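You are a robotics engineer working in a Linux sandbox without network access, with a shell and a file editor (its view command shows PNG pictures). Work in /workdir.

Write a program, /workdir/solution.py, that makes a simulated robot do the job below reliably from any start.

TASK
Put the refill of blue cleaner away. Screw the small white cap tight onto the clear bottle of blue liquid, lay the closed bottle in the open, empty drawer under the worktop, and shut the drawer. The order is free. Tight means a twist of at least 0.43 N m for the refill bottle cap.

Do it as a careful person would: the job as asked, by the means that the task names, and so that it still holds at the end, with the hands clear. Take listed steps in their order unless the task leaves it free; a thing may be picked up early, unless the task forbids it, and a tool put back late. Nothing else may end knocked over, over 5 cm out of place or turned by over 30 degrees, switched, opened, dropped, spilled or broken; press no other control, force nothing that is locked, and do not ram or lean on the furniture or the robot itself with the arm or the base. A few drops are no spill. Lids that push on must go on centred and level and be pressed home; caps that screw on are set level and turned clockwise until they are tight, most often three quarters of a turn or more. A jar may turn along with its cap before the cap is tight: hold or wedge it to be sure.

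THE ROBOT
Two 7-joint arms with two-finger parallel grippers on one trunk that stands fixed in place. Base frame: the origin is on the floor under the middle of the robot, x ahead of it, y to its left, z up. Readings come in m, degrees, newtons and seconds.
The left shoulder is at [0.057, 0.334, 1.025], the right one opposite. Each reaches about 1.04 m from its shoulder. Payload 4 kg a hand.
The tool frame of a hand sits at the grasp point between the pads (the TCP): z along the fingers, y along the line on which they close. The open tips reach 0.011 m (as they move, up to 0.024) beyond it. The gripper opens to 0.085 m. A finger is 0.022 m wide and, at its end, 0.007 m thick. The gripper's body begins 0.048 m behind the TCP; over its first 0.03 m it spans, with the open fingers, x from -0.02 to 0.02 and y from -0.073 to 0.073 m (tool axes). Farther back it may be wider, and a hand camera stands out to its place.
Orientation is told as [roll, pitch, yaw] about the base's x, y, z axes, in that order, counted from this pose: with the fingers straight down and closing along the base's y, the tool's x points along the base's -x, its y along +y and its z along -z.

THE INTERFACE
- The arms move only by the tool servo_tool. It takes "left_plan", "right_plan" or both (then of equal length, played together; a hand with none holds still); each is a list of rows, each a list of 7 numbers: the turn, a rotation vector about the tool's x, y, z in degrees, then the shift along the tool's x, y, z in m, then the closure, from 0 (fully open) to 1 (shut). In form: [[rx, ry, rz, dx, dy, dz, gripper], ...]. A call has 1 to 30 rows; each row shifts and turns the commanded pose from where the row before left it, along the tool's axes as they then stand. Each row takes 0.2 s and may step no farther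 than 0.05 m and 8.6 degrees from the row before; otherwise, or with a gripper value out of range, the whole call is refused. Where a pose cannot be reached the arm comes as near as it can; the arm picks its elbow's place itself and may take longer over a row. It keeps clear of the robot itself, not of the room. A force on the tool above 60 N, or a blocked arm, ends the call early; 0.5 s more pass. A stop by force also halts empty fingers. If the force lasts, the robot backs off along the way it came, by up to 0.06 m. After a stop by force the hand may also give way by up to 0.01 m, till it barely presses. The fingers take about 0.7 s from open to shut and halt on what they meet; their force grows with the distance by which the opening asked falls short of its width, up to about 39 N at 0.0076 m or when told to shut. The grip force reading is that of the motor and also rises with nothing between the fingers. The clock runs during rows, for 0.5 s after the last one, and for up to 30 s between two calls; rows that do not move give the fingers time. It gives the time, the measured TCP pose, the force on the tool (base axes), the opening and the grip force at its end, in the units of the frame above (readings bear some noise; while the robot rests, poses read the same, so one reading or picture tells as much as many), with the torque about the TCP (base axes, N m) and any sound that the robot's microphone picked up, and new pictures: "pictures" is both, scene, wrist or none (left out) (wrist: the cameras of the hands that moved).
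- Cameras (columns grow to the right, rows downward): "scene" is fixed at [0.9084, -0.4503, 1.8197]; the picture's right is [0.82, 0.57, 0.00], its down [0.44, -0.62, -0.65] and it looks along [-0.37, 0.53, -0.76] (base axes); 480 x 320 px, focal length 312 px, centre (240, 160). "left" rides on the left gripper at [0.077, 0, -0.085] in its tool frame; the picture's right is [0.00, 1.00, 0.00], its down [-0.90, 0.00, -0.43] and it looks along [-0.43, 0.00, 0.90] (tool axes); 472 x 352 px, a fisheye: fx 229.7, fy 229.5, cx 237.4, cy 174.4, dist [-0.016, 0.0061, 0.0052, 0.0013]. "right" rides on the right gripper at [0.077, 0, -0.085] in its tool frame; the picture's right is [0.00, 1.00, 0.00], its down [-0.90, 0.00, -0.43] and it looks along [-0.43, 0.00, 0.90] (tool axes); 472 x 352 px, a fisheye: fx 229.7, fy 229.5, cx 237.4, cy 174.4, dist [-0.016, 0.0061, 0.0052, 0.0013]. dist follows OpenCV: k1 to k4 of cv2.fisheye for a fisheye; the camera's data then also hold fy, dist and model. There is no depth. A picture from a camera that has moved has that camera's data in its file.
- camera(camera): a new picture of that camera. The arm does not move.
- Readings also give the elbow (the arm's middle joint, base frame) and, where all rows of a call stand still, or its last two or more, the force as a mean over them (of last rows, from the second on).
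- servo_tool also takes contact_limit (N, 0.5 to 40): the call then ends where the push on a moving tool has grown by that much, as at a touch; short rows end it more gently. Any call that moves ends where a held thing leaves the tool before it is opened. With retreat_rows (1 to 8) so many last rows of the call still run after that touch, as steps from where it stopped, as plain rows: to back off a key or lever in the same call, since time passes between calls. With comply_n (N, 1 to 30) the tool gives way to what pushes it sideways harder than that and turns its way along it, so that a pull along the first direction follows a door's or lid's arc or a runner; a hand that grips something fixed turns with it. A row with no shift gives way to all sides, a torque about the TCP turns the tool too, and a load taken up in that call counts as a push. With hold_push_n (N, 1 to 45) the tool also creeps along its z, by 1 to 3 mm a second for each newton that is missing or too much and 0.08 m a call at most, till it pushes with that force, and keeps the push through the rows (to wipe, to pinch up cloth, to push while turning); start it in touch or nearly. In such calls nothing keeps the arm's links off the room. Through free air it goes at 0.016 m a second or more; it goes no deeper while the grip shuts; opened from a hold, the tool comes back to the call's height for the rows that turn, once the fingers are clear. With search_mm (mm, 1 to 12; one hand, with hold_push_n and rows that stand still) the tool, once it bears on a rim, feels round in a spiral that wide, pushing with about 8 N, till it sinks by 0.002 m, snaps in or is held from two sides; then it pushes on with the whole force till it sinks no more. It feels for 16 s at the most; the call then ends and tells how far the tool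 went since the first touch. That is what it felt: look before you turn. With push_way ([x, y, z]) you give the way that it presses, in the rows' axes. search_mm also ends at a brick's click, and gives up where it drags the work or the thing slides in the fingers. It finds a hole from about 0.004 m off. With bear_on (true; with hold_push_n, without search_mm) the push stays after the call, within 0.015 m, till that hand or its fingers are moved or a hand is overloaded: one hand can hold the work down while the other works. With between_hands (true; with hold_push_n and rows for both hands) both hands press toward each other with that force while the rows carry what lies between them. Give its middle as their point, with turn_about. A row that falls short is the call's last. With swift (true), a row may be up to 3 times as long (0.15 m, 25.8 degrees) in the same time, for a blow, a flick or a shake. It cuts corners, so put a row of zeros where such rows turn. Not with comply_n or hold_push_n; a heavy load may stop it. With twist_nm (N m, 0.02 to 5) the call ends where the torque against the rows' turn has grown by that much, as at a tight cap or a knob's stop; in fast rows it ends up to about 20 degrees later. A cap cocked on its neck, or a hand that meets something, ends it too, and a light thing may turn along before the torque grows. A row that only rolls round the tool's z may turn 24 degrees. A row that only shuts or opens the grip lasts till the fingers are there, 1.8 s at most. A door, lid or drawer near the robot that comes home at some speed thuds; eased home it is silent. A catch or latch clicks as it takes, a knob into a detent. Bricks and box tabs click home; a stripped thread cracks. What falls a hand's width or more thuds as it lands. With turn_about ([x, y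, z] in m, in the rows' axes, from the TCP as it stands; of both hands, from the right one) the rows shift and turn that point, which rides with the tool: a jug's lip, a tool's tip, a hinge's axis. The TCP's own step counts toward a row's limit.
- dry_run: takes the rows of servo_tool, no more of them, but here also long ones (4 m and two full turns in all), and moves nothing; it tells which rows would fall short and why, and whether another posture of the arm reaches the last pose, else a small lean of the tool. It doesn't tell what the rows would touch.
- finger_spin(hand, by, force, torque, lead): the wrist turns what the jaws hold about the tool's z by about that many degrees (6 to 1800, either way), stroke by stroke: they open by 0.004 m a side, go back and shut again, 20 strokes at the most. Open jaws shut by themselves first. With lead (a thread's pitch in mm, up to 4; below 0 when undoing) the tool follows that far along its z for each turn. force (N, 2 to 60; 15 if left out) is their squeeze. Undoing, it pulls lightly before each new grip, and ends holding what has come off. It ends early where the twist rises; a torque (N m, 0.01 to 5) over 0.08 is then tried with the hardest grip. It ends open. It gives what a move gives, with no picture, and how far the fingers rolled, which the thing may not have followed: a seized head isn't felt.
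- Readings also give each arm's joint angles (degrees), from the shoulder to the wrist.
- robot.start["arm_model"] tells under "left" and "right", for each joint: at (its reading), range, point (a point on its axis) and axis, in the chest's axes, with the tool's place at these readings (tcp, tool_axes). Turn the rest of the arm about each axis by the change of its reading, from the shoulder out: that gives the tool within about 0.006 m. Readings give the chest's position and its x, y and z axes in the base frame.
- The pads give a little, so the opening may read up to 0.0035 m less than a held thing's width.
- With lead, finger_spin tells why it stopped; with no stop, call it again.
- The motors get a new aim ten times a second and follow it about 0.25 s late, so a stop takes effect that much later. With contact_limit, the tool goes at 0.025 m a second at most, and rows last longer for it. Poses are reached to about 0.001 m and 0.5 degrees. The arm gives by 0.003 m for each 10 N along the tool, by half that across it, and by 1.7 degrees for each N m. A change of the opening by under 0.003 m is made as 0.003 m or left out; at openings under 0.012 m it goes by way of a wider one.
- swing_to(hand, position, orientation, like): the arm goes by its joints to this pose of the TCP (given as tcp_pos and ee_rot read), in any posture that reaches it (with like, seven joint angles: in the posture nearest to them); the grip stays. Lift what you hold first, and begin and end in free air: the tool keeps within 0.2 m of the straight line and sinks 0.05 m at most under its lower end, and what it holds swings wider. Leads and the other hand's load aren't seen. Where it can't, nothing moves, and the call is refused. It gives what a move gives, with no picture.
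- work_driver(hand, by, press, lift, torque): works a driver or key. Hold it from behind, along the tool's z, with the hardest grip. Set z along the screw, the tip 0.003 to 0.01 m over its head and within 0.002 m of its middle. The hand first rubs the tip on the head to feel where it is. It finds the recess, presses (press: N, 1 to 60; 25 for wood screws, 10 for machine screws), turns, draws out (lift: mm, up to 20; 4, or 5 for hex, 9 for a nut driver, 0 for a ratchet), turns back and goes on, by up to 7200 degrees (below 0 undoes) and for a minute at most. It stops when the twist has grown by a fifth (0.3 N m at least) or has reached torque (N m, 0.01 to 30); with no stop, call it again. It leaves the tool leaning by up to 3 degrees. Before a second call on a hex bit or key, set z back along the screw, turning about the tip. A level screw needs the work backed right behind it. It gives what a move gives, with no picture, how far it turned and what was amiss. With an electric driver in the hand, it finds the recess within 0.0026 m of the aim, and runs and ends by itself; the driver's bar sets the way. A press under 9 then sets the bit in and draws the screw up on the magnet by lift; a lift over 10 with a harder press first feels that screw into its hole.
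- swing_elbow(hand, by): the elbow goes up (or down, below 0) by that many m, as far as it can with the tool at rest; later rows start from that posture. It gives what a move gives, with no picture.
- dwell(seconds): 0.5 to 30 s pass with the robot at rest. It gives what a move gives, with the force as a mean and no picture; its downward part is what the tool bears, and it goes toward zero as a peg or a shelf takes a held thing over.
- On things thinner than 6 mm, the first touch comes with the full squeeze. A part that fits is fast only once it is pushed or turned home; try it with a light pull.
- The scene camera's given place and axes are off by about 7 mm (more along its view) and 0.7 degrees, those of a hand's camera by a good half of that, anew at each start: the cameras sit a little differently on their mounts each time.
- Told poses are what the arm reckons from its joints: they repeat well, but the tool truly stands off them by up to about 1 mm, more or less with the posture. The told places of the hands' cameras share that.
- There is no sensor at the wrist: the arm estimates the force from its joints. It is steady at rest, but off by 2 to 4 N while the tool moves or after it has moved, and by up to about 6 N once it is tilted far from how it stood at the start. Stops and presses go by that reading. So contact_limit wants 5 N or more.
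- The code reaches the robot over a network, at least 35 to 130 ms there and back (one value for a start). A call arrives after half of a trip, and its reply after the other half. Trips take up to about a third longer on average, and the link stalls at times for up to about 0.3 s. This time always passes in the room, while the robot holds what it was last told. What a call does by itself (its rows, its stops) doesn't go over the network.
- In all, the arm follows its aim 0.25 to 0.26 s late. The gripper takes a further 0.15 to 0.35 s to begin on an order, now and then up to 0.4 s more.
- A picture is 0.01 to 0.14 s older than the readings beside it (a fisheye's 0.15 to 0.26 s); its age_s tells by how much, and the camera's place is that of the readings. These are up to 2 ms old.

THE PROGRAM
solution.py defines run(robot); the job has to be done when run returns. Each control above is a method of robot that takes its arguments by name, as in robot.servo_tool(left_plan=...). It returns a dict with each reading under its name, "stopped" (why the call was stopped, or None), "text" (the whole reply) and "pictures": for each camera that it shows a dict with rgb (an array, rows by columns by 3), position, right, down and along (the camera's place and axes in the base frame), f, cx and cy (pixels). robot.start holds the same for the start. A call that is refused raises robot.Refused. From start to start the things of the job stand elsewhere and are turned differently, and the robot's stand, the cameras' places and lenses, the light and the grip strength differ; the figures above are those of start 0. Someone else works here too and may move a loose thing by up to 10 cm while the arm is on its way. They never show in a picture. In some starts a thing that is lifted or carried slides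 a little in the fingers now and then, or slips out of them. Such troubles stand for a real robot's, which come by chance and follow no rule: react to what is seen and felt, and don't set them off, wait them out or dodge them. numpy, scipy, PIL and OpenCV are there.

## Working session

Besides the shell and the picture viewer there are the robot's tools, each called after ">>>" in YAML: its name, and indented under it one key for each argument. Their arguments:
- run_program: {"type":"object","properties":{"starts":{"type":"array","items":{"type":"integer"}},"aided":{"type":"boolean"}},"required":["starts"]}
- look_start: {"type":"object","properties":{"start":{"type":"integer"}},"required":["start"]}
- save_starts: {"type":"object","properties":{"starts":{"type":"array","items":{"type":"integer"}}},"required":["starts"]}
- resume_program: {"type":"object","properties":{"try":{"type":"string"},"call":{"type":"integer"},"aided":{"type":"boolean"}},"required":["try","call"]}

Start 0 reads:
time_s: 0.0
left_tcp_pos: [0.3103, 0.5746, 1.213]
left_ee_rot: [0.0, 0.0, 0.0]
left_ft_force: [0.0, 0.0, 0.0]
left_torque: [0.0, 0.0, 0.0]
left_width: 0.0853
left_finger_force: 0.1
left_joint angles: [-34.7, 6.0, 11.7, 69.4, -1.3, 104.7, -134.0]
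left_elbow: [0.0941, 0.36, 1.4433]
right_tcp_pos: [0.3487, -0.1416, 1.2131]
right_ee_rot: [0.0, 0.0, 0.0]
right_ft_force: [0.0, 0.0, 0.0]
right_torque: [0.0, 0.0, 0.0]
right_width: 0.0853
right_finger_force: 0.1
right_joint angles: [32.0, 5.5, -1.0, 69.9, 0.1, 104.5, 146.9]
right_elbow: [0.0971, -0.3129, 1.4441]
chest position: [0.0, -0.0, 1.0249]
chest axes: [[1.0, -0.0002, 0.0], [0.0002, 1.0, 0.0], [0.0, 0.0, 1.0]]
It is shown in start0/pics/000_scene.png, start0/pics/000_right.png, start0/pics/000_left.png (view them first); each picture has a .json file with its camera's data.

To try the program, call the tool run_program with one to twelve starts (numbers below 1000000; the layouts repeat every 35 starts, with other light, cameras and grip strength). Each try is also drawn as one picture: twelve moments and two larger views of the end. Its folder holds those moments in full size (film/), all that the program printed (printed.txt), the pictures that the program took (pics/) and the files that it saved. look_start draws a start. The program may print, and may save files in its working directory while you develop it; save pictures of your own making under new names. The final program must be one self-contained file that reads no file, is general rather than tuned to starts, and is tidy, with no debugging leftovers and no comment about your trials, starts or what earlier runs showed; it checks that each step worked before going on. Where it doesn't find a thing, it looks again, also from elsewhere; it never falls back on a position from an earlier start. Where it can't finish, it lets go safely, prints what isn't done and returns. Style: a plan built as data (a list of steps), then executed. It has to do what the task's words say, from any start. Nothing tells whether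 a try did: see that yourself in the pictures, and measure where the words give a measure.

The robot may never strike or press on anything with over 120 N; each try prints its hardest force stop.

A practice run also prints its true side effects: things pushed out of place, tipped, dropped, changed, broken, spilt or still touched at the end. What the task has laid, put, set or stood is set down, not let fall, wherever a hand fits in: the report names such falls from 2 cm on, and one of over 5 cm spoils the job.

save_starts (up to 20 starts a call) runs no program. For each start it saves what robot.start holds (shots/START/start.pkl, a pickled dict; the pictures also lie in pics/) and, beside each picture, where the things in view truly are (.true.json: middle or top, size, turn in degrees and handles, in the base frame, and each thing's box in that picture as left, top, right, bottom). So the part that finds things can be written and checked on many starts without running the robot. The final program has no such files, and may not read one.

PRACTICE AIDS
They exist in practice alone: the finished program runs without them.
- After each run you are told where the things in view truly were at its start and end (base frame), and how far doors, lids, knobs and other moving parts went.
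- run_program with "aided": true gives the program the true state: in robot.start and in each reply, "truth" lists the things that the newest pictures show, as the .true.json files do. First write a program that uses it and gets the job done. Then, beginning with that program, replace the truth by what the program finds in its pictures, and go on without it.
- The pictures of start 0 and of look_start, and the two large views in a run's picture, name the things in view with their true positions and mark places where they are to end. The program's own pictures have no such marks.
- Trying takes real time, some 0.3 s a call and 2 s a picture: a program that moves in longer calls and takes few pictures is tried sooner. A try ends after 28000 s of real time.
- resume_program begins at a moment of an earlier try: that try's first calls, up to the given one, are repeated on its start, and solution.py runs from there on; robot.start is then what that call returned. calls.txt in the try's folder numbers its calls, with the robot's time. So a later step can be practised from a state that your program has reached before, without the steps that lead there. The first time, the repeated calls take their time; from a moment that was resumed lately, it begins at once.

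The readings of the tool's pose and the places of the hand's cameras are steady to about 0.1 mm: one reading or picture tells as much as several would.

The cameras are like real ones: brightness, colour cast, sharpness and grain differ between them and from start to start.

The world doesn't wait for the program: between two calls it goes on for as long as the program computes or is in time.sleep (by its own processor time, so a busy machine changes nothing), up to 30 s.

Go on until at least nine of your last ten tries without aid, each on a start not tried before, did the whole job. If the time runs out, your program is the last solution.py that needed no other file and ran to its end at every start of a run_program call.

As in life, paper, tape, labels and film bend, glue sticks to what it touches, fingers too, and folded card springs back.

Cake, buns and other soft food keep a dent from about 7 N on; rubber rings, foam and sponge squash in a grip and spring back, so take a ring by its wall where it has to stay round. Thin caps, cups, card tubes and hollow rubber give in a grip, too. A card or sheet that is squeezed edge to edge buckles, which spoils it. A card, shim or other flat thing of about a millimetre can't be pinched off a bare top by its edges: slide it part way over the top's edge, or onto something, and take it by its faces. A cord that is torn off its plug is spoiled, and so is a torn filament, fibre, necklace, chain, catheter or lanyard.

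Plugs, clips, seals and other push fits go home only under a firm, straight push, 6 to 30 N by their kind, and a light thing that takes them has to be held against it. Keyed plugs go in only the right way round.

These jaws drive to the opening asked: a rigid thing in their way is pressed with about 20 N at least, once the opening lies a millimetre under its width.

```bash
cd /workdir; ls -laR . | head -60; cat start0/pics/*.json; python3 -V; nproc; free -g
```

```text
.:
total 16
drwxr-xr-x  4 agent agent 4096 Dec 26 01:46 .
drwxr-xr-x 22 root  root  4096 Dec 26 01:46 ..
drwxr-xr-x  2 agent agent 4096 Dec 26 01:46 pics
drwxr-xr-x  3 agent agent 4096 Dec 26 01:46 start0

./pics:
total 8
drwxr-xr-x 2 agent agent 4096 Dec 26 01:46 .
drwxr-xr-x 4 agent agent 4096 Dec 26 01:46 ..

./start0:
total 12
drwxr-xr-x 3 agent agent 4096 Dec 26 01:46 .
drwxr-xr-x 4 agent agent 4096 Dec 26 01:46 ..
drwxr-xr-x 2 agent agent 4096 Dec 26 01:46 pics

./start0/pics:
total 760
drwxr-xr-x 2 agent agent   4096 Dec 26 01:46 .
drwxr-xr-x 3 agent agent   4096 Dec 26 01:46 ..
-rw-r--r-- 1 agent agent    268 Jan  1  1970 000_left.json
-rw-r--r-- 1 agent agent 258176 Jan  1  1970 000_left.png
-rw-r--r-- 1 agent agent    270 Jan  1  1970 000_right.json
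-rw-r--r-- 1 agent agent 241365 Jan  1  1970 000_right.png
-rw-r--r-- 1 agent agent    197 Jan  1  1970 000_scene.json
-rw-r--r-- 1 agent agent 250744 Jan  1  1970 000_scene.png
{"position": [0.2355, 0.5748, 1.2974], "right": [0.0009, 1.0, -0.0003], "down": [0.9028, -0.0007, 0.43], "along": [0.43, -0.0006, -0.9028], "f": 229.7, "cx": 237.4, "cy": 174.4, "fy": 229.5, "dist": [-0.016, 0.0061, 0.0052, 0.0013], "model": "fisheye", "age_s": 0.222}{"position": [0.2729, -0.1417, 1.2967], "right": [0.0015, 1.0, 0.0005], "down": [0.9028, -0.0016, 0.4301], "along": [0.4301, -0.0002, -0.9028], "f": 229.7, "cx": 237.4, "cy": 174.4, "fy": 229.5, "dist": [-0.016, 0.0061, 0.0052, 0.0013], "model": "fisheye", "age_s": 0.2}{"position": [0.9084, -0.4503, 1.8197], "right": [0.8181, 0.575, 0.0], "down": [0.4369, -0.6216, -0.6502], "along": [-0.3739, 0.5319, -0.7598], "f": 312.1, "cx": 240.0, "cy": 160.0, "age_s": 0.084}Python 3.13.15
2
               total        used        free      shared  buff/cache   available
Mem:               3           0           3           0           0           3
Swap:              0           0           0
```

View /workdir/start0/pics/000_scene.png

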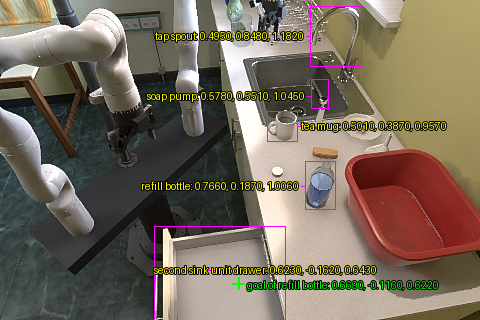

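View /workdir/start0/pics/000_right.png

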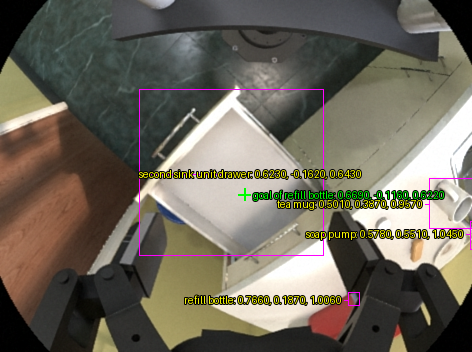

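View /workdir/start0/pics/000_left.png

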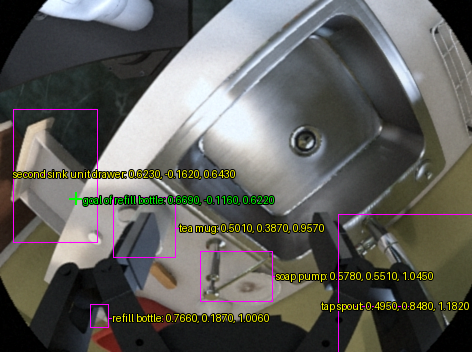

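>>> save_starts:
  starts: [0,1,2,3,4,5,6,7,8,9,10,11,12,13,14,15,16,17,18,19]

```text
shots/0: start.pkl, pics/000_scene.true.json, pics/000_right.true.json, pics/000_left.true.json
shots/1: start.pkl, pics/000_scene.true.json, pics/000_right.true.json, pics/000_left.true.json
shots/2: start.pkl, pics/000_scene.true.json, pics/000_right.true.json, pics/000_left.true.json
shots/3: start.pkl, pics/000_scene.true.json, pics/000_right.true.json, pics/000_left.true.json
shots/4: start.pkl, pics/000_scene.true.json, pics/000_right.true.json, pics/000_left.true.json
shots/5: start.pkl, pics/000_scene.true.json, pics/000_right.true.json, pics/000_left.true.json
shots/6: start.pkl, pics/000_scene.true.json, pics/000_right.true.json, pics/000_left.true.json
shots/7: start.pkl, pics/000_scene.true.json, pics/000_right.true.json, pics/000_left.true.json
shots/8: start.pkl, pics/000_scene.true.json, pics/000_right.true.json, pics/000_left.true.json
shots/9: start.pkl, pics/000_scene.true.json, pics/000_right.true.json, pics/000_left.true.json
shots/10: start.pkl, pics/000_scene.true.json, pics/000_right.true.json, pics/000_left.true.json
shots/11: start.pkl, pics/000_scene.true.json, pics/000_right.true.json, pics/000_left.true.json
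shots/12: start.pkl, pics/000_scene.true.json, pics/000_right.true.json, pics/000_left.true.json
shots/13: start.pkl, pics/000_scene.true.json, pics/000_right.true.json, pics/000_left.true.json
shots/14: start.pkl, pics/000_scene.true.json, pics/000_right.true.json, pics/000_left.true.json
shots/15: start.pkl, pics/000_scene.true.json, pics/000_right.true.json, pics/000_left.true.json
shots/16: start.pkl, pics/000_scene.true.json, pics/000_right.true.json, pics/000_left.true.json
shots/17: start.pkl, pics/000_scene.true.json, pics/000_right.true.json, pics/000_left.true.json
shots/18: start.pkl, pics/000_scene.true.json, pics/000_right.true.json, pics/000_left.true.json
shots/19: start.pkl, pics/000_scene.true.json, pics/000_right.true.json, pics/000_left.true.json
```

```bash
cd /workdir; ls shots/0 shots/0/pics; for f in shots/0/pics/*.true.json; do echo $f; cat $f; echo; done; python3 -c "
import pickle, pprint
d=pickle.load(open('shots/0/start.pkl','rb'))
for k,v in d.items():
    if k=='pictures':
        for c,p in v.items(): print(c,{a:(b if a!='rgb' else b.shape) for a,b in p.items()})
    else: print(k, v)
"; python3 -c "import cv2,scipy,numpy;print(cv2.__version__,scipy.__version__,numpy.__version__)"; pip list 2>/dev/null
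```

```text
shots/0:
pics
start.pkl

shots/0/pics:
000_left.json
000_left.png
000_left.true.json
000_right.json
000_right.png
000_right.true.json
000_scene.json
000_scene.png
000_scene.true.json
shots/0/pics/000_left.true.json
{"time_s": 0.0, "things": [{"name": "refill bottle", "centre": [0.766, 0.187, 1.006], "size": [0.074, 0.072, 0.192], "yaw": -148.0, "tilt": 0, "foot_top_z": [0.91, 1.102], "box": [90, 304, 108, 327]}, {"name": "second sink unit drawer inside", "top": [0.669, -0.116, 0.622], "size": [0.36, 0.486], "yaw": -45.0}, {"name": "second sink unit drawer", "centre": [0.623, -0.162, 0.643], "handles": [[0.449, -0.336, 0.659]], "moves": "slides", "axis": [-0.71, -0.71, 0.0], "now": 0.4, "shut_open": [0.0, 0.475], "box": [13, 109, 97, 242]}, {"name": "soap pump", "centre": [0.578, 0.551, 1.045], "handles": [[0.6, 0.529, 1.056]], "moves": "slides", "axis": [0.0, 0.0, -1.0], "now": -0.0, "shut_open": [0.0, 0.013], "box": [200, 251, 272, 301]}, {"name": "tap spout", "centre": [0.495, 0.848, 1.182], "handles": [[0.416, 0.769, 1.146]], "moves": "turns", "axis": [0.0, 0.0, 1.0], "pivot": [0.55, 0.904, 1.002], "now": 0.0, "shut_open": [0.0, 60.0], "box": [338, 214, 489, 394]}, {"name": "tea mug", "centre": [0.501, 0.387, 0.957], "size": [0.116, 0.078, 0.095], "yaw": -125.0, "tilt": 0, "foot_top_z": [0.91, 1.005], "handles": [[0.47, 0.343, 0.965]], "box": [113, 197, 175, 257]}]}
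shots/0/pics/000_right.true.json
{"time_s": 0.0, "things": [{"name": "refill bottle", "centre": [0.766, 0.187, 1.006], "size": [0.074, 0.072, 0.192], "yaw": -148.0, "tilt": 0, "foot_top_z": [0.91, 1.102], "box": [348, 292, 359, 305]}, {"name": "second sink unit drawer inside", "top": [0.669, -0.116, 0.622], "size": [0.36, 0.486], "yaw": -45.0}, {"name": "second sink unit drawer", "centre": [0.623, -0.162, 0.643], "handles": [[0.449, -0.336, 0.659]], "moves": "slides", "axis": [-0.71, -0.71, 0.0], "now": 0.4, "shut_open": [0.0, 0.475], "box": [139, 89, 323, 255]}, {"name": "soap pump", "centre": [0.578, 0.551, 1.045], "handles": [[0.6, 0.529, 1.056]], "moves": "slides", "axis": [0.0, 0.0, -1.0], "now": -0.0, "shut_open": [0.0, 0.013], "box": [470, 221, 496, 249]}, {"name": "tap spout", "centre": [0.495, 0.848, 1.182], "handles": [[0.416, 0.769, 1.146]], "moves": "turns", "axis": [0.0, 0.0, 1.0], "pivot": [0.55, 0.904, 1.002], "now": 0.0, "shut_open": [0.0, 60.0]}, {"name": "tea mug", "centre": [0.501, 0.387, 0.957], "size": [0.116, 0.078, 0.095], "yaw": -125.0, "tilt": 0, "foot_top_z": [0.91, 1.005], "handles": [[0.47, 0.343, 0.965]], "box": [429, 178, 473, 228]}]}
shots/0/pics/000_scene.true.json
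{"time_s": 0.0, "things": [{"name": "refill bottle", "centre": [0.766, 0.187, 1.006], "size": [0.074, 0.072, 0.192], "yaw": -148.0, "tilt": 0, "foot_top_z": [0.91, 1.102], "box": [305, 161, 335, 209]}, {"name": "second sink unit drawer inside", "top": [0.669, -0.116, 0.622], "size": [0.36, 0.486], "yaw": -45.0}, {"name": "second sink unit drawer", "centre": [0.623, -0.162, 0.643], "handles": [[0.449, -0.336, 0.659]], "moves": "slides", "axis": [-0.71, -0.71, 0.0], "now": 0.4, "shut_open": [0.0, 0.475], "box": [154, 226, 285, 320]}, {"name": "soap pump", "centre": [0.578, 0.551, 1.045], "handles": [[0.6, 0.529, 1.056]], "moves": "slides", "axis": [0.0, 0.0, -1.0], "now": -0.0, "shut_open": [0.0, 0.013], "box": [311, 79, 328, 108]}, {"name": "tap spout", "centre": [0.495, 0.848, 1.182], "handles": [[0.416, 0.769, 1.146]], "moves": "turns", "axis": [0.0, 0.0, 1.0], "pivot": [0.55, 0.904, 1.002], "now": 0.0, "shut_open": [0.0, 60.0], "box": [310, 6, 361, 66]}, {"name": "tea mug", "centre": [0.501, 0.387, 0.957], "size": [0.116, 0.078, 0.095], "yaw": -125.0, "tilt": 0, "foot_top_z": [0.91, 1.005], "handles": [[0.47, 0.343, 0.965]], "box": [267, 111, 297, 141]}]}
stopped None
text time_s: 0.0
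left_tcp_pos: [0.3103, 0.5746, 1.213]
left_ee_rot: [0.0, 0.0, 0.0]
left_ft_force: [0.0, 0.0, 0.0]
left_torque: [0.0, 0.0, 0.0]
left_width: 0.0853
left_finger_force: 0.1
left_joint angles: [-34.7, 6.0, 11.7, 69.4, -1.3, 104.7, -134.0]
left_elbow: [0.0941, 0.36, 1.4433]
right_tcp_pos: [0.3487, -0.1416, 1.2131]
right_ee_rot: [0.0, 0.0, 0.0]
right_ft_force: [0.0, 0.0, 0.0]
right_torque: [0.0, 0.0, 0.0]
right_width: 0.0853
right_finger_force: 0.1
right_joint angles: [32.0, 5.5, -1.0, 69.9, 0.1, 104.5, 146.9]
right_elbow: [0.0971, -0.3129, 1.4441]
chest position: [0.0, -0.0, 1.0249]
chest axes: [[1.0, -0.0002, 0.0], [0.0002, 1.0, 0.0], [0.0, 0.0, 1.0]]
time_s 0.0
left_tcp_pos [0.3103, 0.5746, 1.213]
left_ee_rot [0.0, 0.0, 0.0]
left_ft_force [0.0, 0.0, 0.0]
left_torque [0.0, 0.0, 0.0]
left_width 0.0853
left_finger_force 0.1
left_joint angles [-34.7, 6.0, 11.7, 69.4, -1.3, 104.7, -134.0]
left_elbow [0.0941, 0.36, 1.4433]
right_tcp_pos [0.3487, -0.1416, 1.2131]
right_ee_rot [0.0, 0.0, 0.0]
right_ft_force [0.0, 0.0, 0.0]
right_torque [0.0, 0.0, 0.0]
right_width 0.0853
right_finger_force 0.1
right_joint angles [32.0, 5.5, -1.0, 69.9, 0.1, 104.5, 146.9]
right_elbow [0.0971, -0.3129, 1.4441]
chest position [0.0, -0.0, 1.0249]
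chest axes [[1.0, -0.0002, 0.0], [0.0002, 1.0, 0.0], [0.0, 0.0, 1.0]]
scene {'position': array([ 0.9084, -0.4503,  1.8197]), 'right': array([0.8181, 0.575 , 0.    ]), 'down': array([ 0.4369, -0.6216, -0.6502]), 'along': array([-0.3739,  0.5319, -0.7598]), 'f': 312.1, 'cx': 240.0, 'cy': 160.0, 'age_s': 0.084, 'rgb': (320, 480, 3)}
right {'position': array([ 0.2729, -0.1417,  1.2967]), 'right': array([1.5e-03, 1.0e+00, 5.0e-04]), 'down': array([ 0.9028, -0.0016,  0.4301]), 'along': array([ 4.301e-01, -2.000e-04, -9.028e-01]), 'f': 229.7, 'cx': 237.4, 'cy': 174.4, 'fy': 229.5, 'dist': array([-0.016 ,  0.0061,  0.0052,  0.0013]), 'model': 'fisheye', 'age_s': 0.2, 'rgb': (352, 472, 3)}
left {'position': array([0.2355, 0.5748, 1.2974]), 'right': array([ 9.e-04,  1.e+00, -3.e-04]), 'down': array([ 9.028e-01, -7.000e-04,  4.300e-01]), 'along': array([ 4.300e-01, -6.000e-04, -9.028e-01]), 'f': 229.7, 'cx': 237.4, 'cy': 174.4, 'fy': 229.5, 'dist': array([-0.016 ,  0.0061,  0.0052,  0.0013]), 'model': 'fisheye', 'age_s': 0.222, 'rgb': (352, 472, 3)}
arm_model {'left': {'at': [-34.73, 6.04, 11.66, 69.42, -1.26, 104.7, -133.99], 'range': [[-175.0, 175.0], [-126.0, 126.0], [-175.0, 175.0], [2.0, 145.0], [-175.0, 175.0], [-117.0, 117.0], [-175.0, 175.0]], 'point': [[0.06, 0.33, -0.1284], [0.0569, 0.3344, 0.0], [0.0715, 0.3523, 0.2092], [0.0943, 0.3605, 0.4183], [0.239, 0.5012, 0.4709], [0.3103, 0.5748, 0.4977], [0.3103, 0.5746, 0.3303]], 'axis': [[0.0, 0.0, -1.0], [-0.5698, 0.8218, 0.0], [0.0865, 0.06, 0.9944], [-0.7231, 0.6904, 0.0213], [0.6719, 0.696, 0.2531], [-0.7194, 0.6946, 0.0], [-0.0004, -0.0005, -1.0]], 'slides': [False, False, False, False, False, False, False], 'tcp': [0.3103, 0.5745, 0.1882], 'tool_axes': [[-1.0, 0.0, 0.0004], [0.0, 1.0, -0.0005], [-0.0004, -0.0005, -1.0]]},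 'right': {'at': [32.0, 5.52, -1.05, 69.93, 0.08, 104.54, 146.95], 'range': [[-175.0, 175.0], [-126.0, 126.0], [-175.0, 175.0], [2.0, 145.0], [-175.0, 175.0], [-117.0, 117.0], [-175.0, 175.0]], 'point': [[0.06, -0.33, -0.1284], [0.0628, -0.3346, 0.0], [0.0834, -0.3292, 0.2094], [0.0971, -0.3132, 0.4188], [0.2628, -0.1979, 0.4712], [0.3486, -0.1419, 0.4978], [0.3486, -0.1417, 0.3304]], 'axis': [[0.0, 0.0, 1.0], [-0.5299, 0.848, 0.0], [-0.0816, -0.051, -0.9954], [-0.5453, 0.8382, 0.0018], [-0.8116, -0.5274, -0.2512], [-0.545, 0.8384, 0.0003], [0.0, -0.0004, 1.0]], 'slides': [False, False, False, False, False, False, False], 'tcp': [0.3486, -0.1416, 0.1883], 'tool_axes': [[-1.0, 0.0005, 0.0], [0.0005, 1.0, 0.0004], [0.0, 0.0004, -1.0]]}}
4.12.0 1.16.1 2.3.5
```

```bash
cd /workdir; mkdir -p dev; cat > dev/mont.py <<'E'
import sys,cv2,numpy as np
def mont(files,out,cols=3,scale=1.0,labels=None):
    ims=[]
    for i,f in enumerate(files):
        im=cv2.imread(f) if isinstance(f,str) else f
        im=cv2.resize(im,None,fx=scale,fy=scale,interpolation=cv2.INTER_CUBIC if scale>1 else cv2.INTER_AREA)
        if labels: cv2.putText(im,str(labels[i]),(4,16),0,0.55,(0,255,255),2)
        ims.append(im)
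    h=max(i.shape[0] for i in ims);w=max(i.shape[1] for i in ims)
    rows=(len(ims)+cols-1)//cols
    M=np.zeros((rows*h,cols*w,3),np.uint8)
    for i,im in enumerate(ims):
        r,c=divmod(i,cols);M[r*h:r*h+im.shape[0],c*w:c*w+im.shape[1]]=im
    cv2.imwrite(out,M)
E
python3 -c "
import sys;sys.path.insert(0,'dev')
from mont import mont
mont([f'shots/{i}/pics/000_scene.png' for i in range(12)],'dev/m1.png',3,1,list(range(12)))
mont([f'shots/{i}/pics/000_scene.png' for i in range(12,20)],'dev/m2.png',3,1,list(range(12,20)))
"
```

```text
(no output)
```

View /workdir/dev/m1.png

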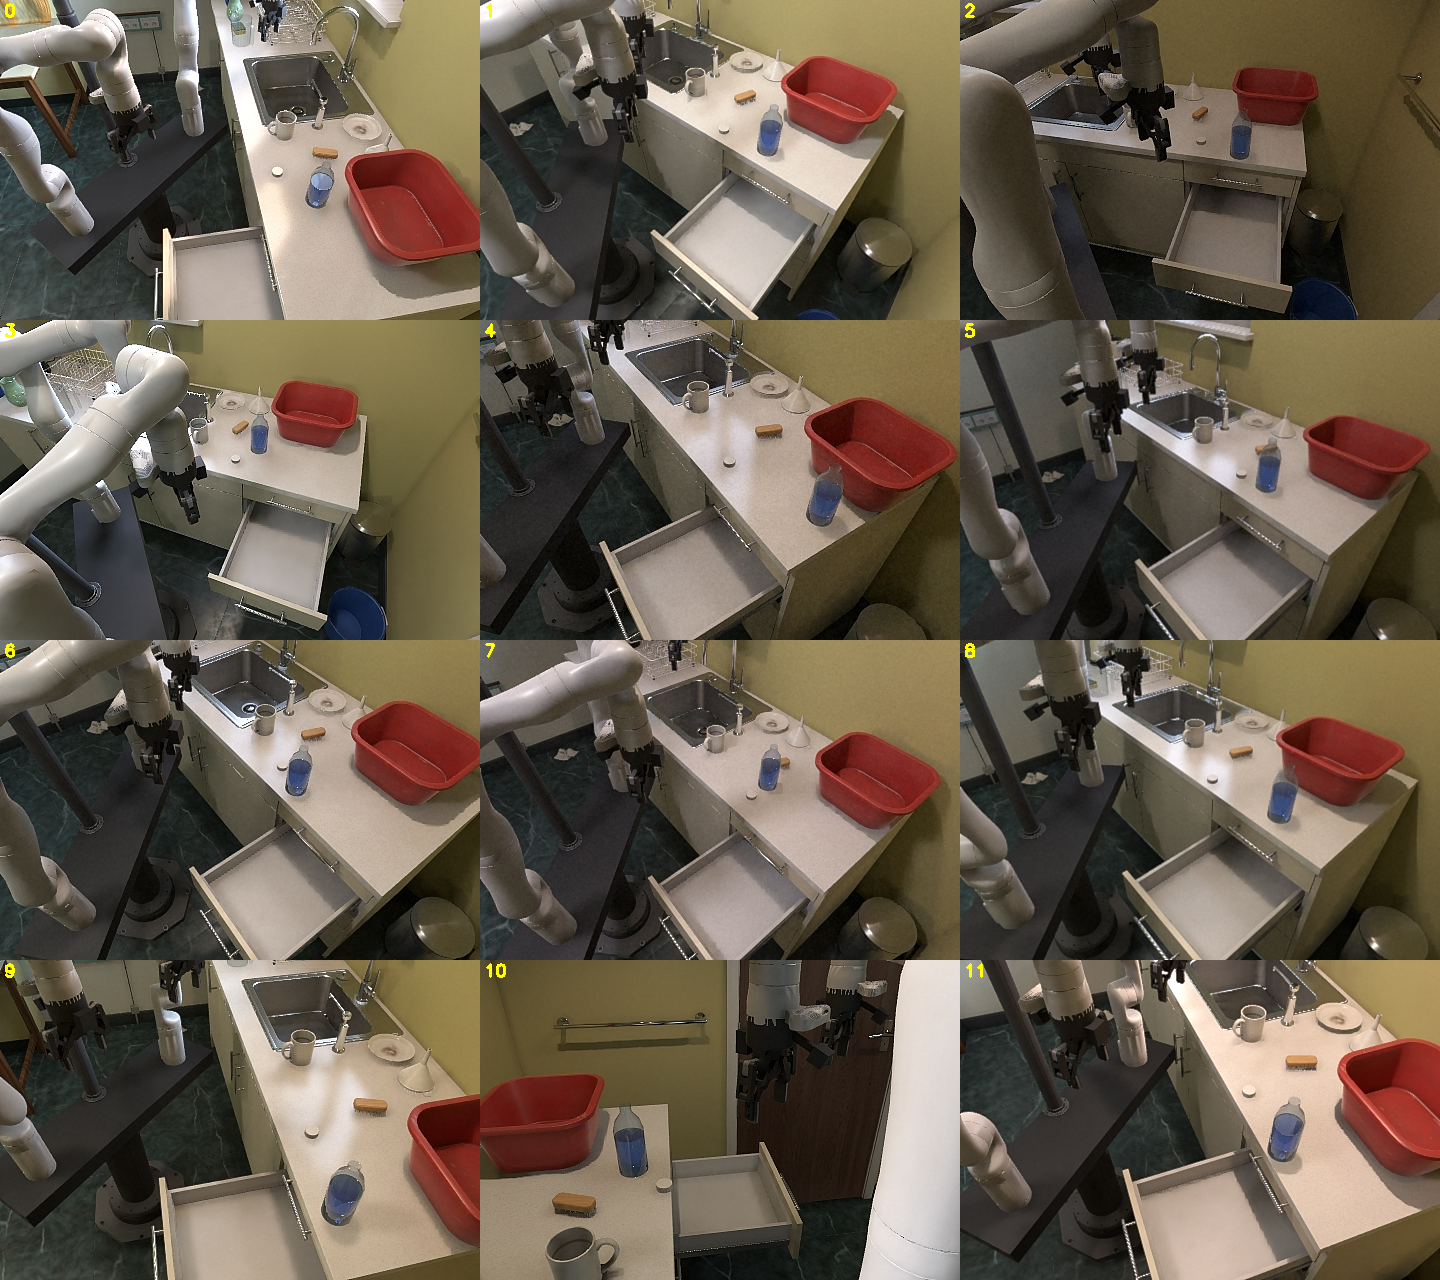

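View /workdir/dev/m2.png

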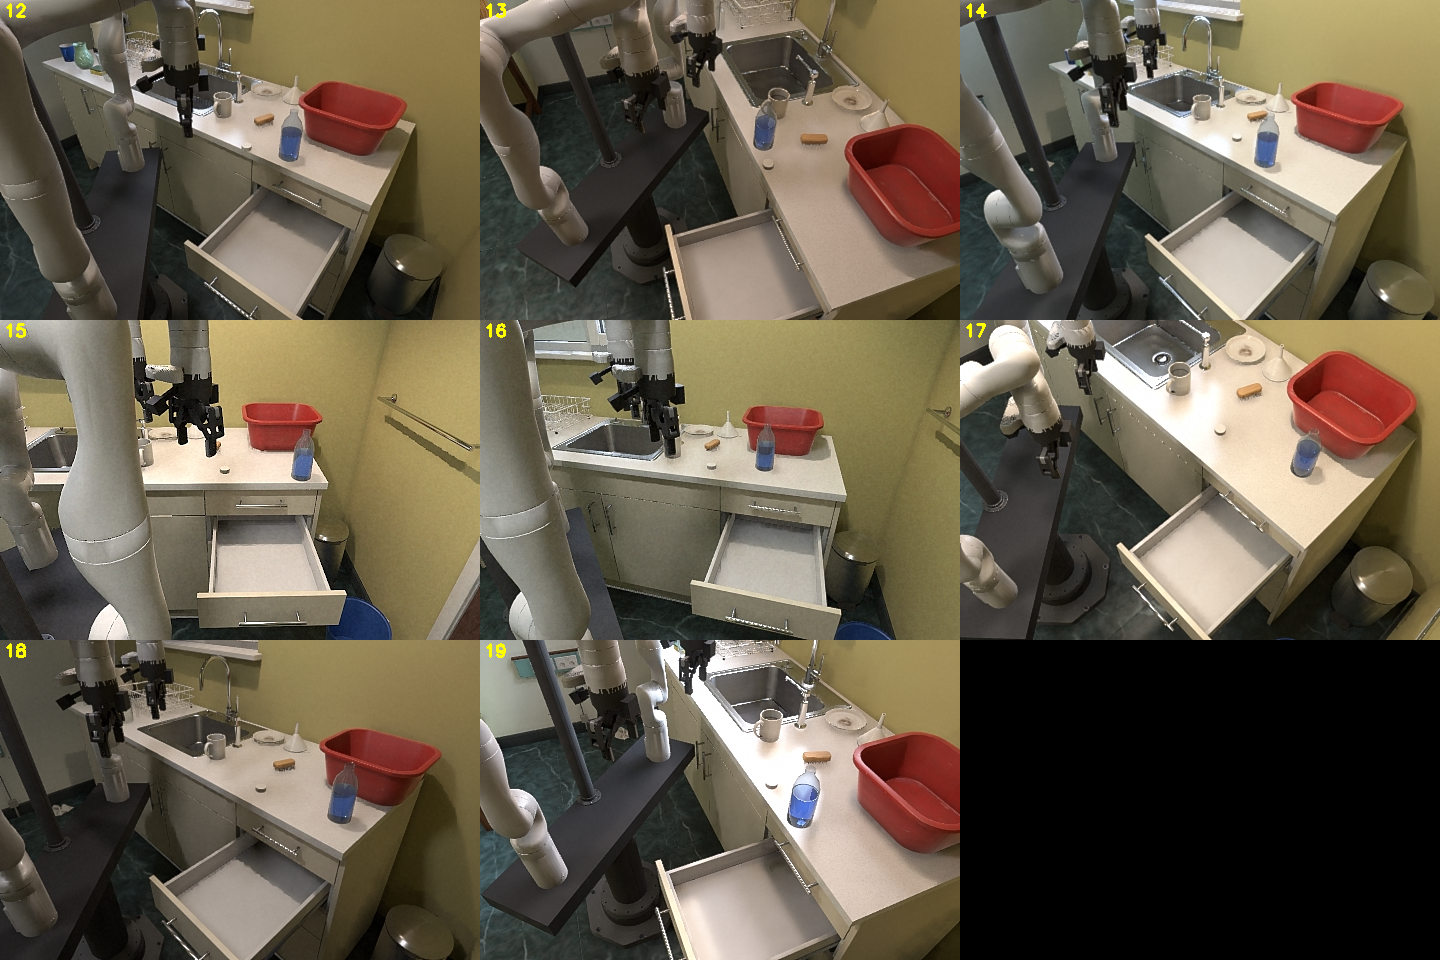

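```bash
cd /workdir; cat > dev/truth.py <<'E'
import json,pickle,glob,numpy as np
def truth(s):
    T={}
    for f in glob.glob(f'/workdir/shots/{s}/pics/*.true.json'):
        for t in json.load(open(f))['things']: T.setdefault(t['name'],t)
    return T
def start(s): return pickle.load(open(f'/workdir/shots/{s}/start.pkl','rb'))
E
python3 -c "
import sys;sys.path.insert(0,'dev')
from truth import *
names=set()
for s in range(20):
    T=truth(s);d=start(s);names|=set(T)
    b=T.get('refill bottle',{});dr=T.get('second sink unit drawer',{});di=T.get('second sink unit drawer inside',{})
    print(s,'B',b.get('centre'),b.get('size'),'| D',dr.get('handles'),dr.get('now'),dr.get('axis'),di.get('top'),di.get('size'),di.get('yaw'))
    print('     L',d['left_tcp_pos'],d['left_ee_rot'],'R',d['right_tcp_pos'],d['right_ee_rot'],'cam',d['scene']['position'] if 'scene' in d else d['pictures']['scene']['position'],[ (k,T[k]['centre']) for k in T if 'cap' in k or 'mug' in k], d['chest position'])
print(names)
"
```

```text
0 B [0.766, 0.187, 1.006] [0.074, 0.072, 0.192] | D [[0.449, -0.336, 0.659]] 0.4 [-0.71, -0.71, 0.0] [0.669, -0.116, 0.622] [0.36, 0.486] -45.0
     L [0.3103, 0.5746, 1.213] [0.0, 0.0, 0.0] R [0.3487, -0.1416, 1.2131] [0.0, 0.0, 0.0] cam [ 0.9084 -0.4503  1.8197] [('tea mug', [0.501, 0.387, 0.957])] [0.0, -0.0, 1.0249]
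1 B [0.745, 0.039, 1.006] [0.074, 0.072, 0.192] | D [[0.449, -0.336, 0.659]] 0.4 [-0.71, -0.71, 0.0] [0.669, -0.116, 0.622] [0.36, 0.486] -45.0
     L [0.3499, 0.1386, 1.2129] [0.0, 0.0, 0.0] R [0.3493, -0.1397, 1.2127] [0.0, 0.0, 0.0] cam [ 0.5032 -0.702   1.6938] [('refill bottle cap', [0.603, 0.15, 0.918]), ('tea mug', [0.501, 0.387, 0.957])] [0.0002, 0.0001, 1.0249]
2 B [0.761, 0.047, 1.006] [0.074, 0.072, 0.192] | D [[0.449, -0.265, 0.659]] 0.4 [-0.71, -0.71, 0.0] [0.669, -0.045, 0.622] [0.36, 0.486] -45.0
     L [0.3441, 0.1509, 1.2128] [0.1, 0.1, -0.4] R [0.3515, -0.1329, 1.213] [0.0, 0.0, 0.0] cam [ 0.177  -0.6341  1.5638] [('tea mug', [0.501, 0.458, 0.957]), ('refill bottle cap', [0.682, 0.194, 0.918])] [0.0, -0.0001, 1.0248]
3 B [0.759, 0.259, 1.006] [0.074, 0.072, 0.192] | D [[0.484, -0.301, 0.659]] 0.4 [-0.71, -0.71, 0.0] [0.704, -0.081, 0.622] [0.36, 0.486] -45.0
     L [0.3277, 0.1847, 1.2129] [0.0, 0.0, 0.0] R [0.3456, -0.1484, 1.238] [0.1, 0.0, -0.2] cam [ 0.3109 -0.5364  1.7434] [('tea mug', [0.536, 0.423, 0.957]), ('refill bottle cap', [0.637, 0.24, 0.918])] [0.0002, -0.0, 1.0247]
4 B [0.974, -0.041, 1.006] [0.074, 0.072, 0.192] | D [[0.449, -0.336, 0.659]] 0.4 [-0.71, -0.71, 0.0] [0.669, -0.116, 0.622] [0.36, 0.486] -45.0
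     L [0.355, 0.1247, 1.2425] [0.0, 0.0, 0.0] R [0.3453, -0.1492, 1.2129] [0.0, 0.0, 0.0] cam [ 0.8281 -0.6911  1.6695] [('tea mug', [0.501, 0.387, 0.957])] [-0.0001, -0.0, 1.0248]
5 B [0.757, 0.068, 1.006] [0.074, 0.072, 0.192] | D [[0.449, -0.336, 0.659]] 0.4 [-0.71, -0.71, 0.0] [0.669, -0.116, 0.622] [0.36, 0.486] -45.0
     L [0.3568, 0.1193, 1.2131] [0.0, 0.0, -0.1] R [0.3313, -0.1776, 1.2129] [0.0, 0.0, 0.0] cam [ 0.5962 -0.8266  1.5564] [('tea mug', [0.501, 0.387, 0.957]), ('refill bottle cap', [0.672, 0.134, 0.918])] [0.0, -0.0, 1.0246]
6 B [0.686, 0.151, 1.006] [0.074, 0.072, 0.192] | D [[0.484, -0.301, 0.659]] 0.4 [-0.71, -0.71, 0.0] [0.704, -0.081, 0.622] [0.36, 0.486] -45.0
     L [0.3257, 0.188, 1.2126] [0.0, 0.1, 0.0] R [0.3623, -0.0999, 1.2386] [0.0, 0.1, 0.1] cam [ 0.614  -0.5763  1.7719] [('tea mug', [0.536, 0.423, 0.957]), ('refill bottle cap', [0.632, 0.245, 0.918])] [0.0002, -0.0001, 1.0248]
7 B [0.699, 0.234, 1.006] [0.074, 0.072, 0.192] | D [[0.414, -0.301, 0.659]] 0.4 [-0.71, -0.71, 0.0] [0.634, -0.081, 0.622] [0.36, 0.486] -45.0
     L [0.3001, 0.5851, 1.2135] [0.1, 0.0, -0.2] R [0.3611, -0.1074, 1.2126] [0.0, 0.0, -0.1] cam [ 0.5865 -0.6162  1.7592] [('tea mug', [0.465, 0.423, 0.957])] [0.0001, 0.0001, 1.0248]
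8 B [0.813, -0.031, 1.006] [0.074, 0.072, 0.192] | D [[0.449, -0.336, 0.659]] 0.4 [-0.71, -0.71, 0.0] [0.669, -0.116, 0.622] [0.36, 0.486] -45.0
     L [0.3529, 0.1287, 1.2136] [0.0, 0.0, -0.1] R [0.3163, -0.2041, 1.2127] [0.0, 0.0, 0.0] cam [ 0.6151 -0.7965  1.5931] [('refill bottle cap', [0.596, 0.143, 0.918]), ('tea mug', [0.501, 0.387, 0.957])] [0.0, 0.0002, 1.0247]
9 B [0.914, -0.075, 1.006] [0.074, 0.072, 0.192] | D [[0.52, -0.336, 0.659]] 0.4 [-0.71, -0.71, 0.0] [0.74, -0.116, 0.622] [0.36, 0.486] -45.0
     L [0.3619, 0.1023, 1.2385] [0.0, 0.0, -0.1] R [0.3197, -0.1983, 1.213] [0.0, 0.0, -0.2] cam [ 0.952  -0.5718  1.7214] [] [0.0001, 0.0001, 1.0249]
10 B [0.726, 0.153, 1.006] [0.074, 0.072, 0.192] | D [[0.484, -0.301, 0.659]] 0.4 [-0.71, -0.71, 0.0] [0.704, -0.081, 0.622] [0.36, 0.486] -45.0
     L [0.3407, 0.1605, 1.2131] [0.0, 0.0, 0.0] R [0.3447, -0.151, 1.2131] [0.0, 0.0, 0.0] cam [0.0829 0.6369 1.4731] [('refill bottle cap', [0.61, 0.158, 0.918]), ('tea mug', [0.536, 0.423, 0.957])] [-0.0, -0.0001, 1.0248]
11 B [0.713, 0.02, 1.006] [0.074, 0.072, 0.192] | D [[0.414, -0.301, 0.659]] 0.4 [-0.71, -0.71, 0.0] [0.634, -0.081, 0.622] [0.36, 0.486] -45.0
     L [0.3438, 0.1538, 1.2128] [0.0, 0.0, 0.0] R [0.333, -0.1751, 1.2129] [0.0, 0.0, -0.1] cam [ 0.7754 -0.5862  1.7194] [('refill bottle cap', [0.564, 0.182, 0.918]), ('tea mug', [0.465, 0.423, 0.957])] [-0.0, -0.0, 1.0246]
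12 B [0.684, 0.083, 1.006] [0.074, 0.072, 0.192] | D [[0.414, -0.301, 0.659]] 0.4 [-0.71, -0.71, 0.0] [0.634, -0.081, 0.622] [0.36, 0.486] -45.0
     L [0.3514, 0.135, 1.213] [0.0, 0.0, 0.1] R [0.345, -0.1507, 1.2128] [0.0, 0.0, -0.1] cam [ 0.3776 -0.7717  1.5639] [('refill bottle cap', [0.539, 0.157, 0.918]), ('tea mug', [0.465, 0.423, 0.957])] [0.0, 0.0001, 1.0247]
13 B [0.53, 0.221, 1.006] [0.074, 0.072, 0.192] | D [[0.449, -0.336, 0.659]] 0.4 [-0.71, -0.71, 0.0] [0.669, -0.116, 0.622] [0.36, 0.486] -45.0
     L [0.3557, 0.121, 1.2129] [0.0, 0.0, -0.2] R [0.3537, -0.128, 1.2463] [0.0, -0.1, 0.0] cam [ 0.7767 -0.5724  1.7683] [('refill bottle cap', [0.586, 0.133, 0.918]), ('tea mug', [0.501, 0.387, 0.957])] [0.0002, -0.0, 1.0247]
14 B [0.738, 0.032, 1.006] [0.074, 0.072, 0.192] | D [[0.449, -0.336, 0.659]] 0.4 [-0.71, -0.71, 0.0] [0.669, -0.116, 0.622] [0.36, 0.486] -45.0
     L [0.3511, 0.1362, 1.2121] [0.0, 0.0, 0.0] R [0.3198, -0.1983, 1.2133] [0.0, -0.1, 0.0] cam [ 0.5309 -0.854   1.5162] [('tea mug', [0.501, 0.387, 0.957]), ('refill bottle cap', [0.653, 0.201, 0.918])] [-0.0001, 0.0001, 1.0248]
15 B [0.863, -0.132, 1.006] [0.074, 0.072, 0.192] | D [[0.449, -0.336, 0.659]] 0.4 [-0.71, -0.71, 0.0] [0.669, -0.116, 0.622] [0.36, 0.486] -45.0
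     L [0.3623, 0.1027, 1.2129] [0.0, -0.1, 0.0] R [0.3327, -0.1754, 1.2132] [0.0, 0.0, 0.0] cam [-0.0249 -0.6255  1.4505] [('tea mug', [0.501, 0.387, 0.957]), ('refill bottle cap', [0.694, 0.112, 0.918])] [0.0, 0.0001, 1.0248]
16 B [0.856, 0.088, 1.006] [0.074, 0.072, 0.192] | D [[0.52, -0.336, 0.659]] 0.4 [-0.71, -0.71, 0.0] [0.74, -0.116, 0.622] [0.36, 0.486] -45.0
     L [0.3537, 0.1278, 1.2125] [0.1, 0.0, -0.2] R [0.3379, -0.1654, 1.2133] [0.0, 0.0, -0.1] cam [ 0.1419 -0.7461  1.4485] [('tea mug', [0.571, 0.387, 0.957]), ('refill bottle cap', [0.672, 0.205, 0.918])] [0.0001, 0.0001, 1.0249]
17 B [0.992, 0.053, 1.006] [0.074, 0.072, 0.192] | D [[0.52, -0.336, 0.659]] 0.4 [-0.71, -0.71, 0.0] [0.74, -0.116, 0.622] [0.36, 0.486] -45.0
     L [0.3538, 0.1259, 1.2132] [0.0, 0.0, -0.3] R [0.3349, -0.1716, 1.2465] [0.0, -0.1, -0.1] cam [ 0.6691 -0.7823  2.0803] [('tea mug', [0.571, 0.387, 0.957])] [-0.0001, -0.0002, 1.0248]
18 B [0.934, -0.065, 1.006] [0.074, 0.072, 0.192] | D [[0.449, -0.336, 0.659]] 0.4 [-0.71, -0.71, 0.0] [0.669, -0.116, 0.622] [0.36, 0.486] -45.0
     L [0.3683, 0.0756, 1.2129] [0.0, 0.0, 0.0] R [0.3228, -0.1944, 1.2126] [-0.1, 0.0, -0.1] cam [ 0.6252 -0.8694  1.4931] [('tea mug', [0.501, 0.387, 0.957]), ('refill bottle cap', [0.693, 0.113, 0.918])] [0.0002, 0.0, 1.0248]
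19 B [0.716, 0.032, 1.006] [0.074, 0.072, 0.192] | D [[0.449, -0.336, 0.659]] 0.4 [-0.71, -0.71, 0.0] [0.669, -0.116, 0.622] [0.36, 0.486] -45.0
     L [0.3497, 0.1377, 1.2131] [0.0, 0.0, 0.0] R [0.3249, -0.19, 1.2132] [0.0, -0.1, -0.1] cam [ 0.7765 -0.698   1.665 ] [('refill bottle cap', [0.598, 0.146, 0.918]), ('tea mug', [0.501, 0.387, 0.957])] [-0.0002, -0.0002, 1.0249]
{'tea mug', 'refill bottle', 'second sink unit drawer inside', 'second sink unit drawer', 'tap spout', 'refill bottle cap', 'soap pump'}
```

```bash
cd /workdir; cat > dev/base.py <<'E'
import numpy as np, pickle
from scipy.spatial.transform import Rotation as Rot
R0=np.diag([-1.,1.,-1.])
UP=np.array([0,0,1.])
def rot_of(rpy): return Rot.from_euler('xyz',rpy,degrees=True).as_matrix()@R0
def rpy_of(R):
    import warnings
    with warnings.catch_warnings():
        warnings.simplefilter('ignore')
        return Rot.from_matrix(R@R0.T).as_euler('xyz',degrees=True).tolist()
def hd(a): return np.array([np.cos(np.radians(a)),np.sin(np.radians(a)),0])
def tool(az,dip):
    z=hd(az)*np.cos(np.radians(dip))-UP*np.sin(np.radians(dip))
    x=hd(az)*np.sin(np.radians(dip))+UP*np.cos(np.radians(dip))
    return np.column_stack([x,np.cross(z,x),z])
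class B:
    def __init__(s,robot):
        s.r=robot; s.last=robot.start; s.g={h:(0. if robot.start[h+'_width']>0.083 else 1.) for h in('left','right')}; s.log=[]
    def pose(s,h): return np.array(s.last[h+'_tcp_pos']),rot_of(s.last[h+'_ee_rot'])
    def call(s,name,**k):
        r=getattr(s.r,name)(**k)
        if 'left_tcp_pos' in r: s.last=r
        s.log.append((name,k,r)); return r
    def rows(s,h,p1,R1=None,step=0.04,turn=8.,g=None,frm=None):
        p0,Ra=frm or s.pose(h)
        if R1 is None: R1=Ra
        if g is not None: s.g[h]=g
        rv=Rot.from_matrix(Ra.T@R1).as_rotvec()
        n=max(1,int(np.ceil(max(np.linalg.norm(np.array(p1)-p0)/step,np.degrees(np.linalg.norm(rv))/turn))))
        out=[]
        for i in range(n):
            R=Ra@Rot.from_rotvec(rv*i/n).as_matrix()
            out.append([*np.degrees(rv/n).tolist(),*(R.T@(np.array(p1)-p0)/n).tolist(),s.g[h]])
        return out
    def move(s,h,p1,R1=None,step=0.04,turn=8.,g=None,**k):
        rows=s.rows(h,p1,R1,step,turn,g)
        for i in range(0,len(rows),30):
            r=s.call('servo_tool',**{h+'_plan':rows[i:i+30]},**k)
            if r['stopped']: break
        s.report(h,p1,R1); return r
    def report(s,h,p1=None,R1=None):
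        r=s.last; p,R=s.pose(h)
        print(h,'t',r['time_s'],'p',p,'err',None if p1 is None else np.round((p-p1)*1000,1),None if R1 is None else np.round(np.degrees(Rot.from_matrix(R1.T@R).as_rotvec()),1),'F',r[h+'_ft_force'],'T',r[h+'_torque'],'w',r[h+'_width'],r[h+'_finger_force'],'q',r[h+'_joint angles'],'el',r[h+'_elbow'],'stop',r['stopped'])
    def swing(s,h,p,R,like=None):
        k=dict(hand=h,position=list(map(float,p)),orientation=rpy_of(R))
        if like is not None:k['like']=list(map(float,like))
        r=s.call('swing_to',**k); s.report(h,p,R); return r
    def grip(s,h,g):
        s.g[h]=g
        r=s.call('servo_tool',**{h+'_plan':[[0,0,0,0,0,0,g]]}); s.report(h); return r
    def cam(s,c):
        r=s.call('camera',camera=c); return r['pictures'][c]
    def save(s): pickle.dump(s.log,open('log.pkl','wb'))
E
cat > dev/e1.py <<'E'
def run(robot):
    b=B(robot)
    T={t['name']:t for t in robot.start['truth']}
    print(robot.start['truth'])
    bot=np.array(T['refill bottle']['centre']); cap=np.array(T['refill bottle cap']['centre'])
    try:
        r=b.swing('right',[0.50,-0.25,1.05],tool(45,90)); print(r['text'])
        r=b.call('camera',camera='right'); print(r['text'], r.keys())
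        b.move('right',[0.50,-0.25,1.05],tool(45,70)); b.cam('right')
        b.move('right',[0.45,-0.3,1.2],tool(45,55)); b.cam('right')
        b.swing('left',[0.5,0.2,1.25],tool(-20,75)); b.cam('left')
        b.move('left',cap+[0,0,0.15],tool(45,90)); b.cam('left')
        b.move('left',cap+[0,0,0.06],tool(45,90)); b.cam('left')
        b.move('left',cap+[0,0,0.30],tool(45,90)); b.cam('scene')
        az=np.degrees(np.arctan2(bot[1]+0.334,bot[0]-0.057))
        g=np.array([bot[0],bot[1],1.0])
        r=b.move('right',g-hd(az)*0.2+[0,0,0.05],tool(az,0)); print(r['text']); b.cam('right')
        b.move('right',g-hd(az)*0.10,tool(az,0)); b.cam('right');b.cam('scene')
        r=b.call('dry_run',right_plan=[[0,0,0,0,0,0.5,0]]); print(r)
    finally:
        b.save()
E
cat dev/base.py dev/e1.py > solution.py
```

```text
(no output)
```

>>> run_program:
  starts: [1]
  aided: true

```text
start 1: the program ran to its end; ended at 35 s after 20 calls; force stops 0; side effects: none; picture: runs/002_start1/film.png
truly, at the start (base frame, m): refill bottle middle [0.745, 0.039, 1.006], turned 99.0 degrees; second sink unit drawer inside top [0.669, -0.116, 0.622], turned -45.0 degrees; second sink unit drawer middle [0.623, -0.162, 0.643], slid to 0.4 (shut 0.0, open 0.475); refill bottle cap middle [0.603, 0.15, 0.918], turned 45.0 degrees; tea mug middle [0.501, 0.387, 0.957], turned -125.0 degrees
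truly, at the end (base frame, m): refill bottle middle [0.745, 0.039, 1.006], turned 99.0 degrees; second sink unit drawer inside top [0.669, -0.116, 0.622], turned -45.0 degrees; second sink unit drawer middle [0.623, -0.162, 0.643], slid to 0.4 (shut 0.0, open 0.475); refill bottle cap middle [0.603, 0.15, 0.918], turned 45.0 degrees; nail brush middle [0.708, 0.326, 0.927], turned 25.0 degrees; tea mug middle [0.501, 0.387, 0.957], turned -125.0 degrees; top sink unit drawer middle [0.906, 0.121, 0.788], slid to 0.0 (shut 0.0, open 0.475); soap pump middle [0.578, 0.551, 1.045], slid to -0.0 (shut 0.0, open 0.013)
truly, parts that move: second sink unit drawer slides from 0 (shut) to 475 (open) mm: 400 at the start, 400 to 400 on the way, 400 at the end; soap pump slides from 0 (shut) to 13 (open) mm: -0 at the start, -0 to -0 on the way, -0 at the end; top sink unit drawer slides from 0 (shut) to 475 (open) mm: 0 at the start, 0 to 0 on the way, 0 at the end

left_torque: [-0.09, 0.09, 0.14]
left_width: 0.0851
left_finger_force: 0.0
left_joint angles: [18.5, 43.7, 0.1, 18.4, 0.4, 117.5, -63.1]
left_elbow: [0.337, 0.2428, 1.3291]
right_tcp_pos: [0.5693, -0.0562, 1.0499]
right_ee_rot: [-5.1, 89.9, -156.6]
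right_ft_force: [4.2, -0.1, -0.3]
right_torque: [-0.09, 0.11, 0.61]
right_width: 0.0851
right_finger_force: 0.0
right_joint angles: [65.6, 47.7, 54.5, 141.4, -174.8, 87.6, 142.6]
right_elbow: [0.1968, -0.0471, 1.3039]
right joints allow a turn about the tool's z of: [330.0, -140.0]
chest position: [0.0002, 0.0001, 1.0249]
chest axes: [[1.0, 0.0, 0.0], [0.0, 1.0, 0.0], [0.0, 0.0, 1.0]]
right t 34.4 p [ 0.6272 -0.023   1.0182] err [-29.9 -14.3  18.2] [-0.8 -0.4 -0. ] F [4.9, 0.4, 2.3] T [-0.47, 0.43, 0.5] w 0.0851 0.0 q [65.3, 126.1, 132.9, 129.4, -175.5, 79.7, 35.6] el [0.2159, -0.0309, 0.7728] stop None
{'stopped': None, 'text': 'right hand would fall short: row 1 (row 1: the arm is stretched; short by 0.101 m and 0.0 degrees; no clear posture reaches the last pose from here)', 'right hand would fall short': 'row 1 (row 1: the arm is stretched; short by 0.101 m and 0.0 degrees; no clear posture reaches the last pose from here)', 'truth': [{'name': 'refill bottle', 'centre': [0.745, 0.039, 1.006], 'size': [0.074, 0.072, 0.192], 'yaw': 99.0, 'tilt': 0, 'foot_top_z': [0.91, 1.102]}, {'name': 'second sink unit drawer inside', 'top': [0.669, -0.116, 0.622], 'size': [0.36, 0.486], 'yaw': -45.0}, {'name': 'second sink unit drawer', 'centre': [0.623, -0.162, 0.643], 'handles': [[0.449, -0.336, 0.659]], 'moves': 'slides', 'axis': [-0.71, -0.71, 0.0], 'now': 0.4, 'shut_open': [0.0, 0.475]}, {'name': 'refill bottle cap', 'centre': [0.603, 0.15, 0.918], 'size': [0.039, 0.039, 0.016], 'yaw': 45.0, 'tilt': 0, 'foot_top_z': [0.91, 0.926]}, {'name': 'nail brush', 'centre': [0.708, 0.326, 0.927], 'size': [0.095, 0.036, 0.034], 'yaw': 25.0, 'tilt': 0, 'foot_top_z': [0.91, 0.944]}, {'name': 'tea mug', 'centre': [0.501, 0.387, 0.957], 'size': [0.116, 0.078, 0.095], 'yaw': -125.0, 'tilt': 0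, 'foot_top_z': [0.91, 1.005], 'handles': [[0.47, 0.343, 0.965]]}, {'name': 'top sink unit drawer', 'centre': [0.906, 0.121, 0.788], 'handles': [[0.732, -0.053, 0.805]], 'moves': 'slides', 'axis': [-0.71, -0.71, 0.0], 'now': 0.0, 'shut_open': [0.0, 0.475]}, {'name': 'soap pump', 'centre': [0.578, 0.551, 1.045], 'handles': [[0.6, 0.529, 1.056]], 'moves': 'slides', 'axis': [0.0, 0.0, -1.0], 'now': -0.0, 'shut_open': [0.0, 0.013]}], 'pictures': {}}
```

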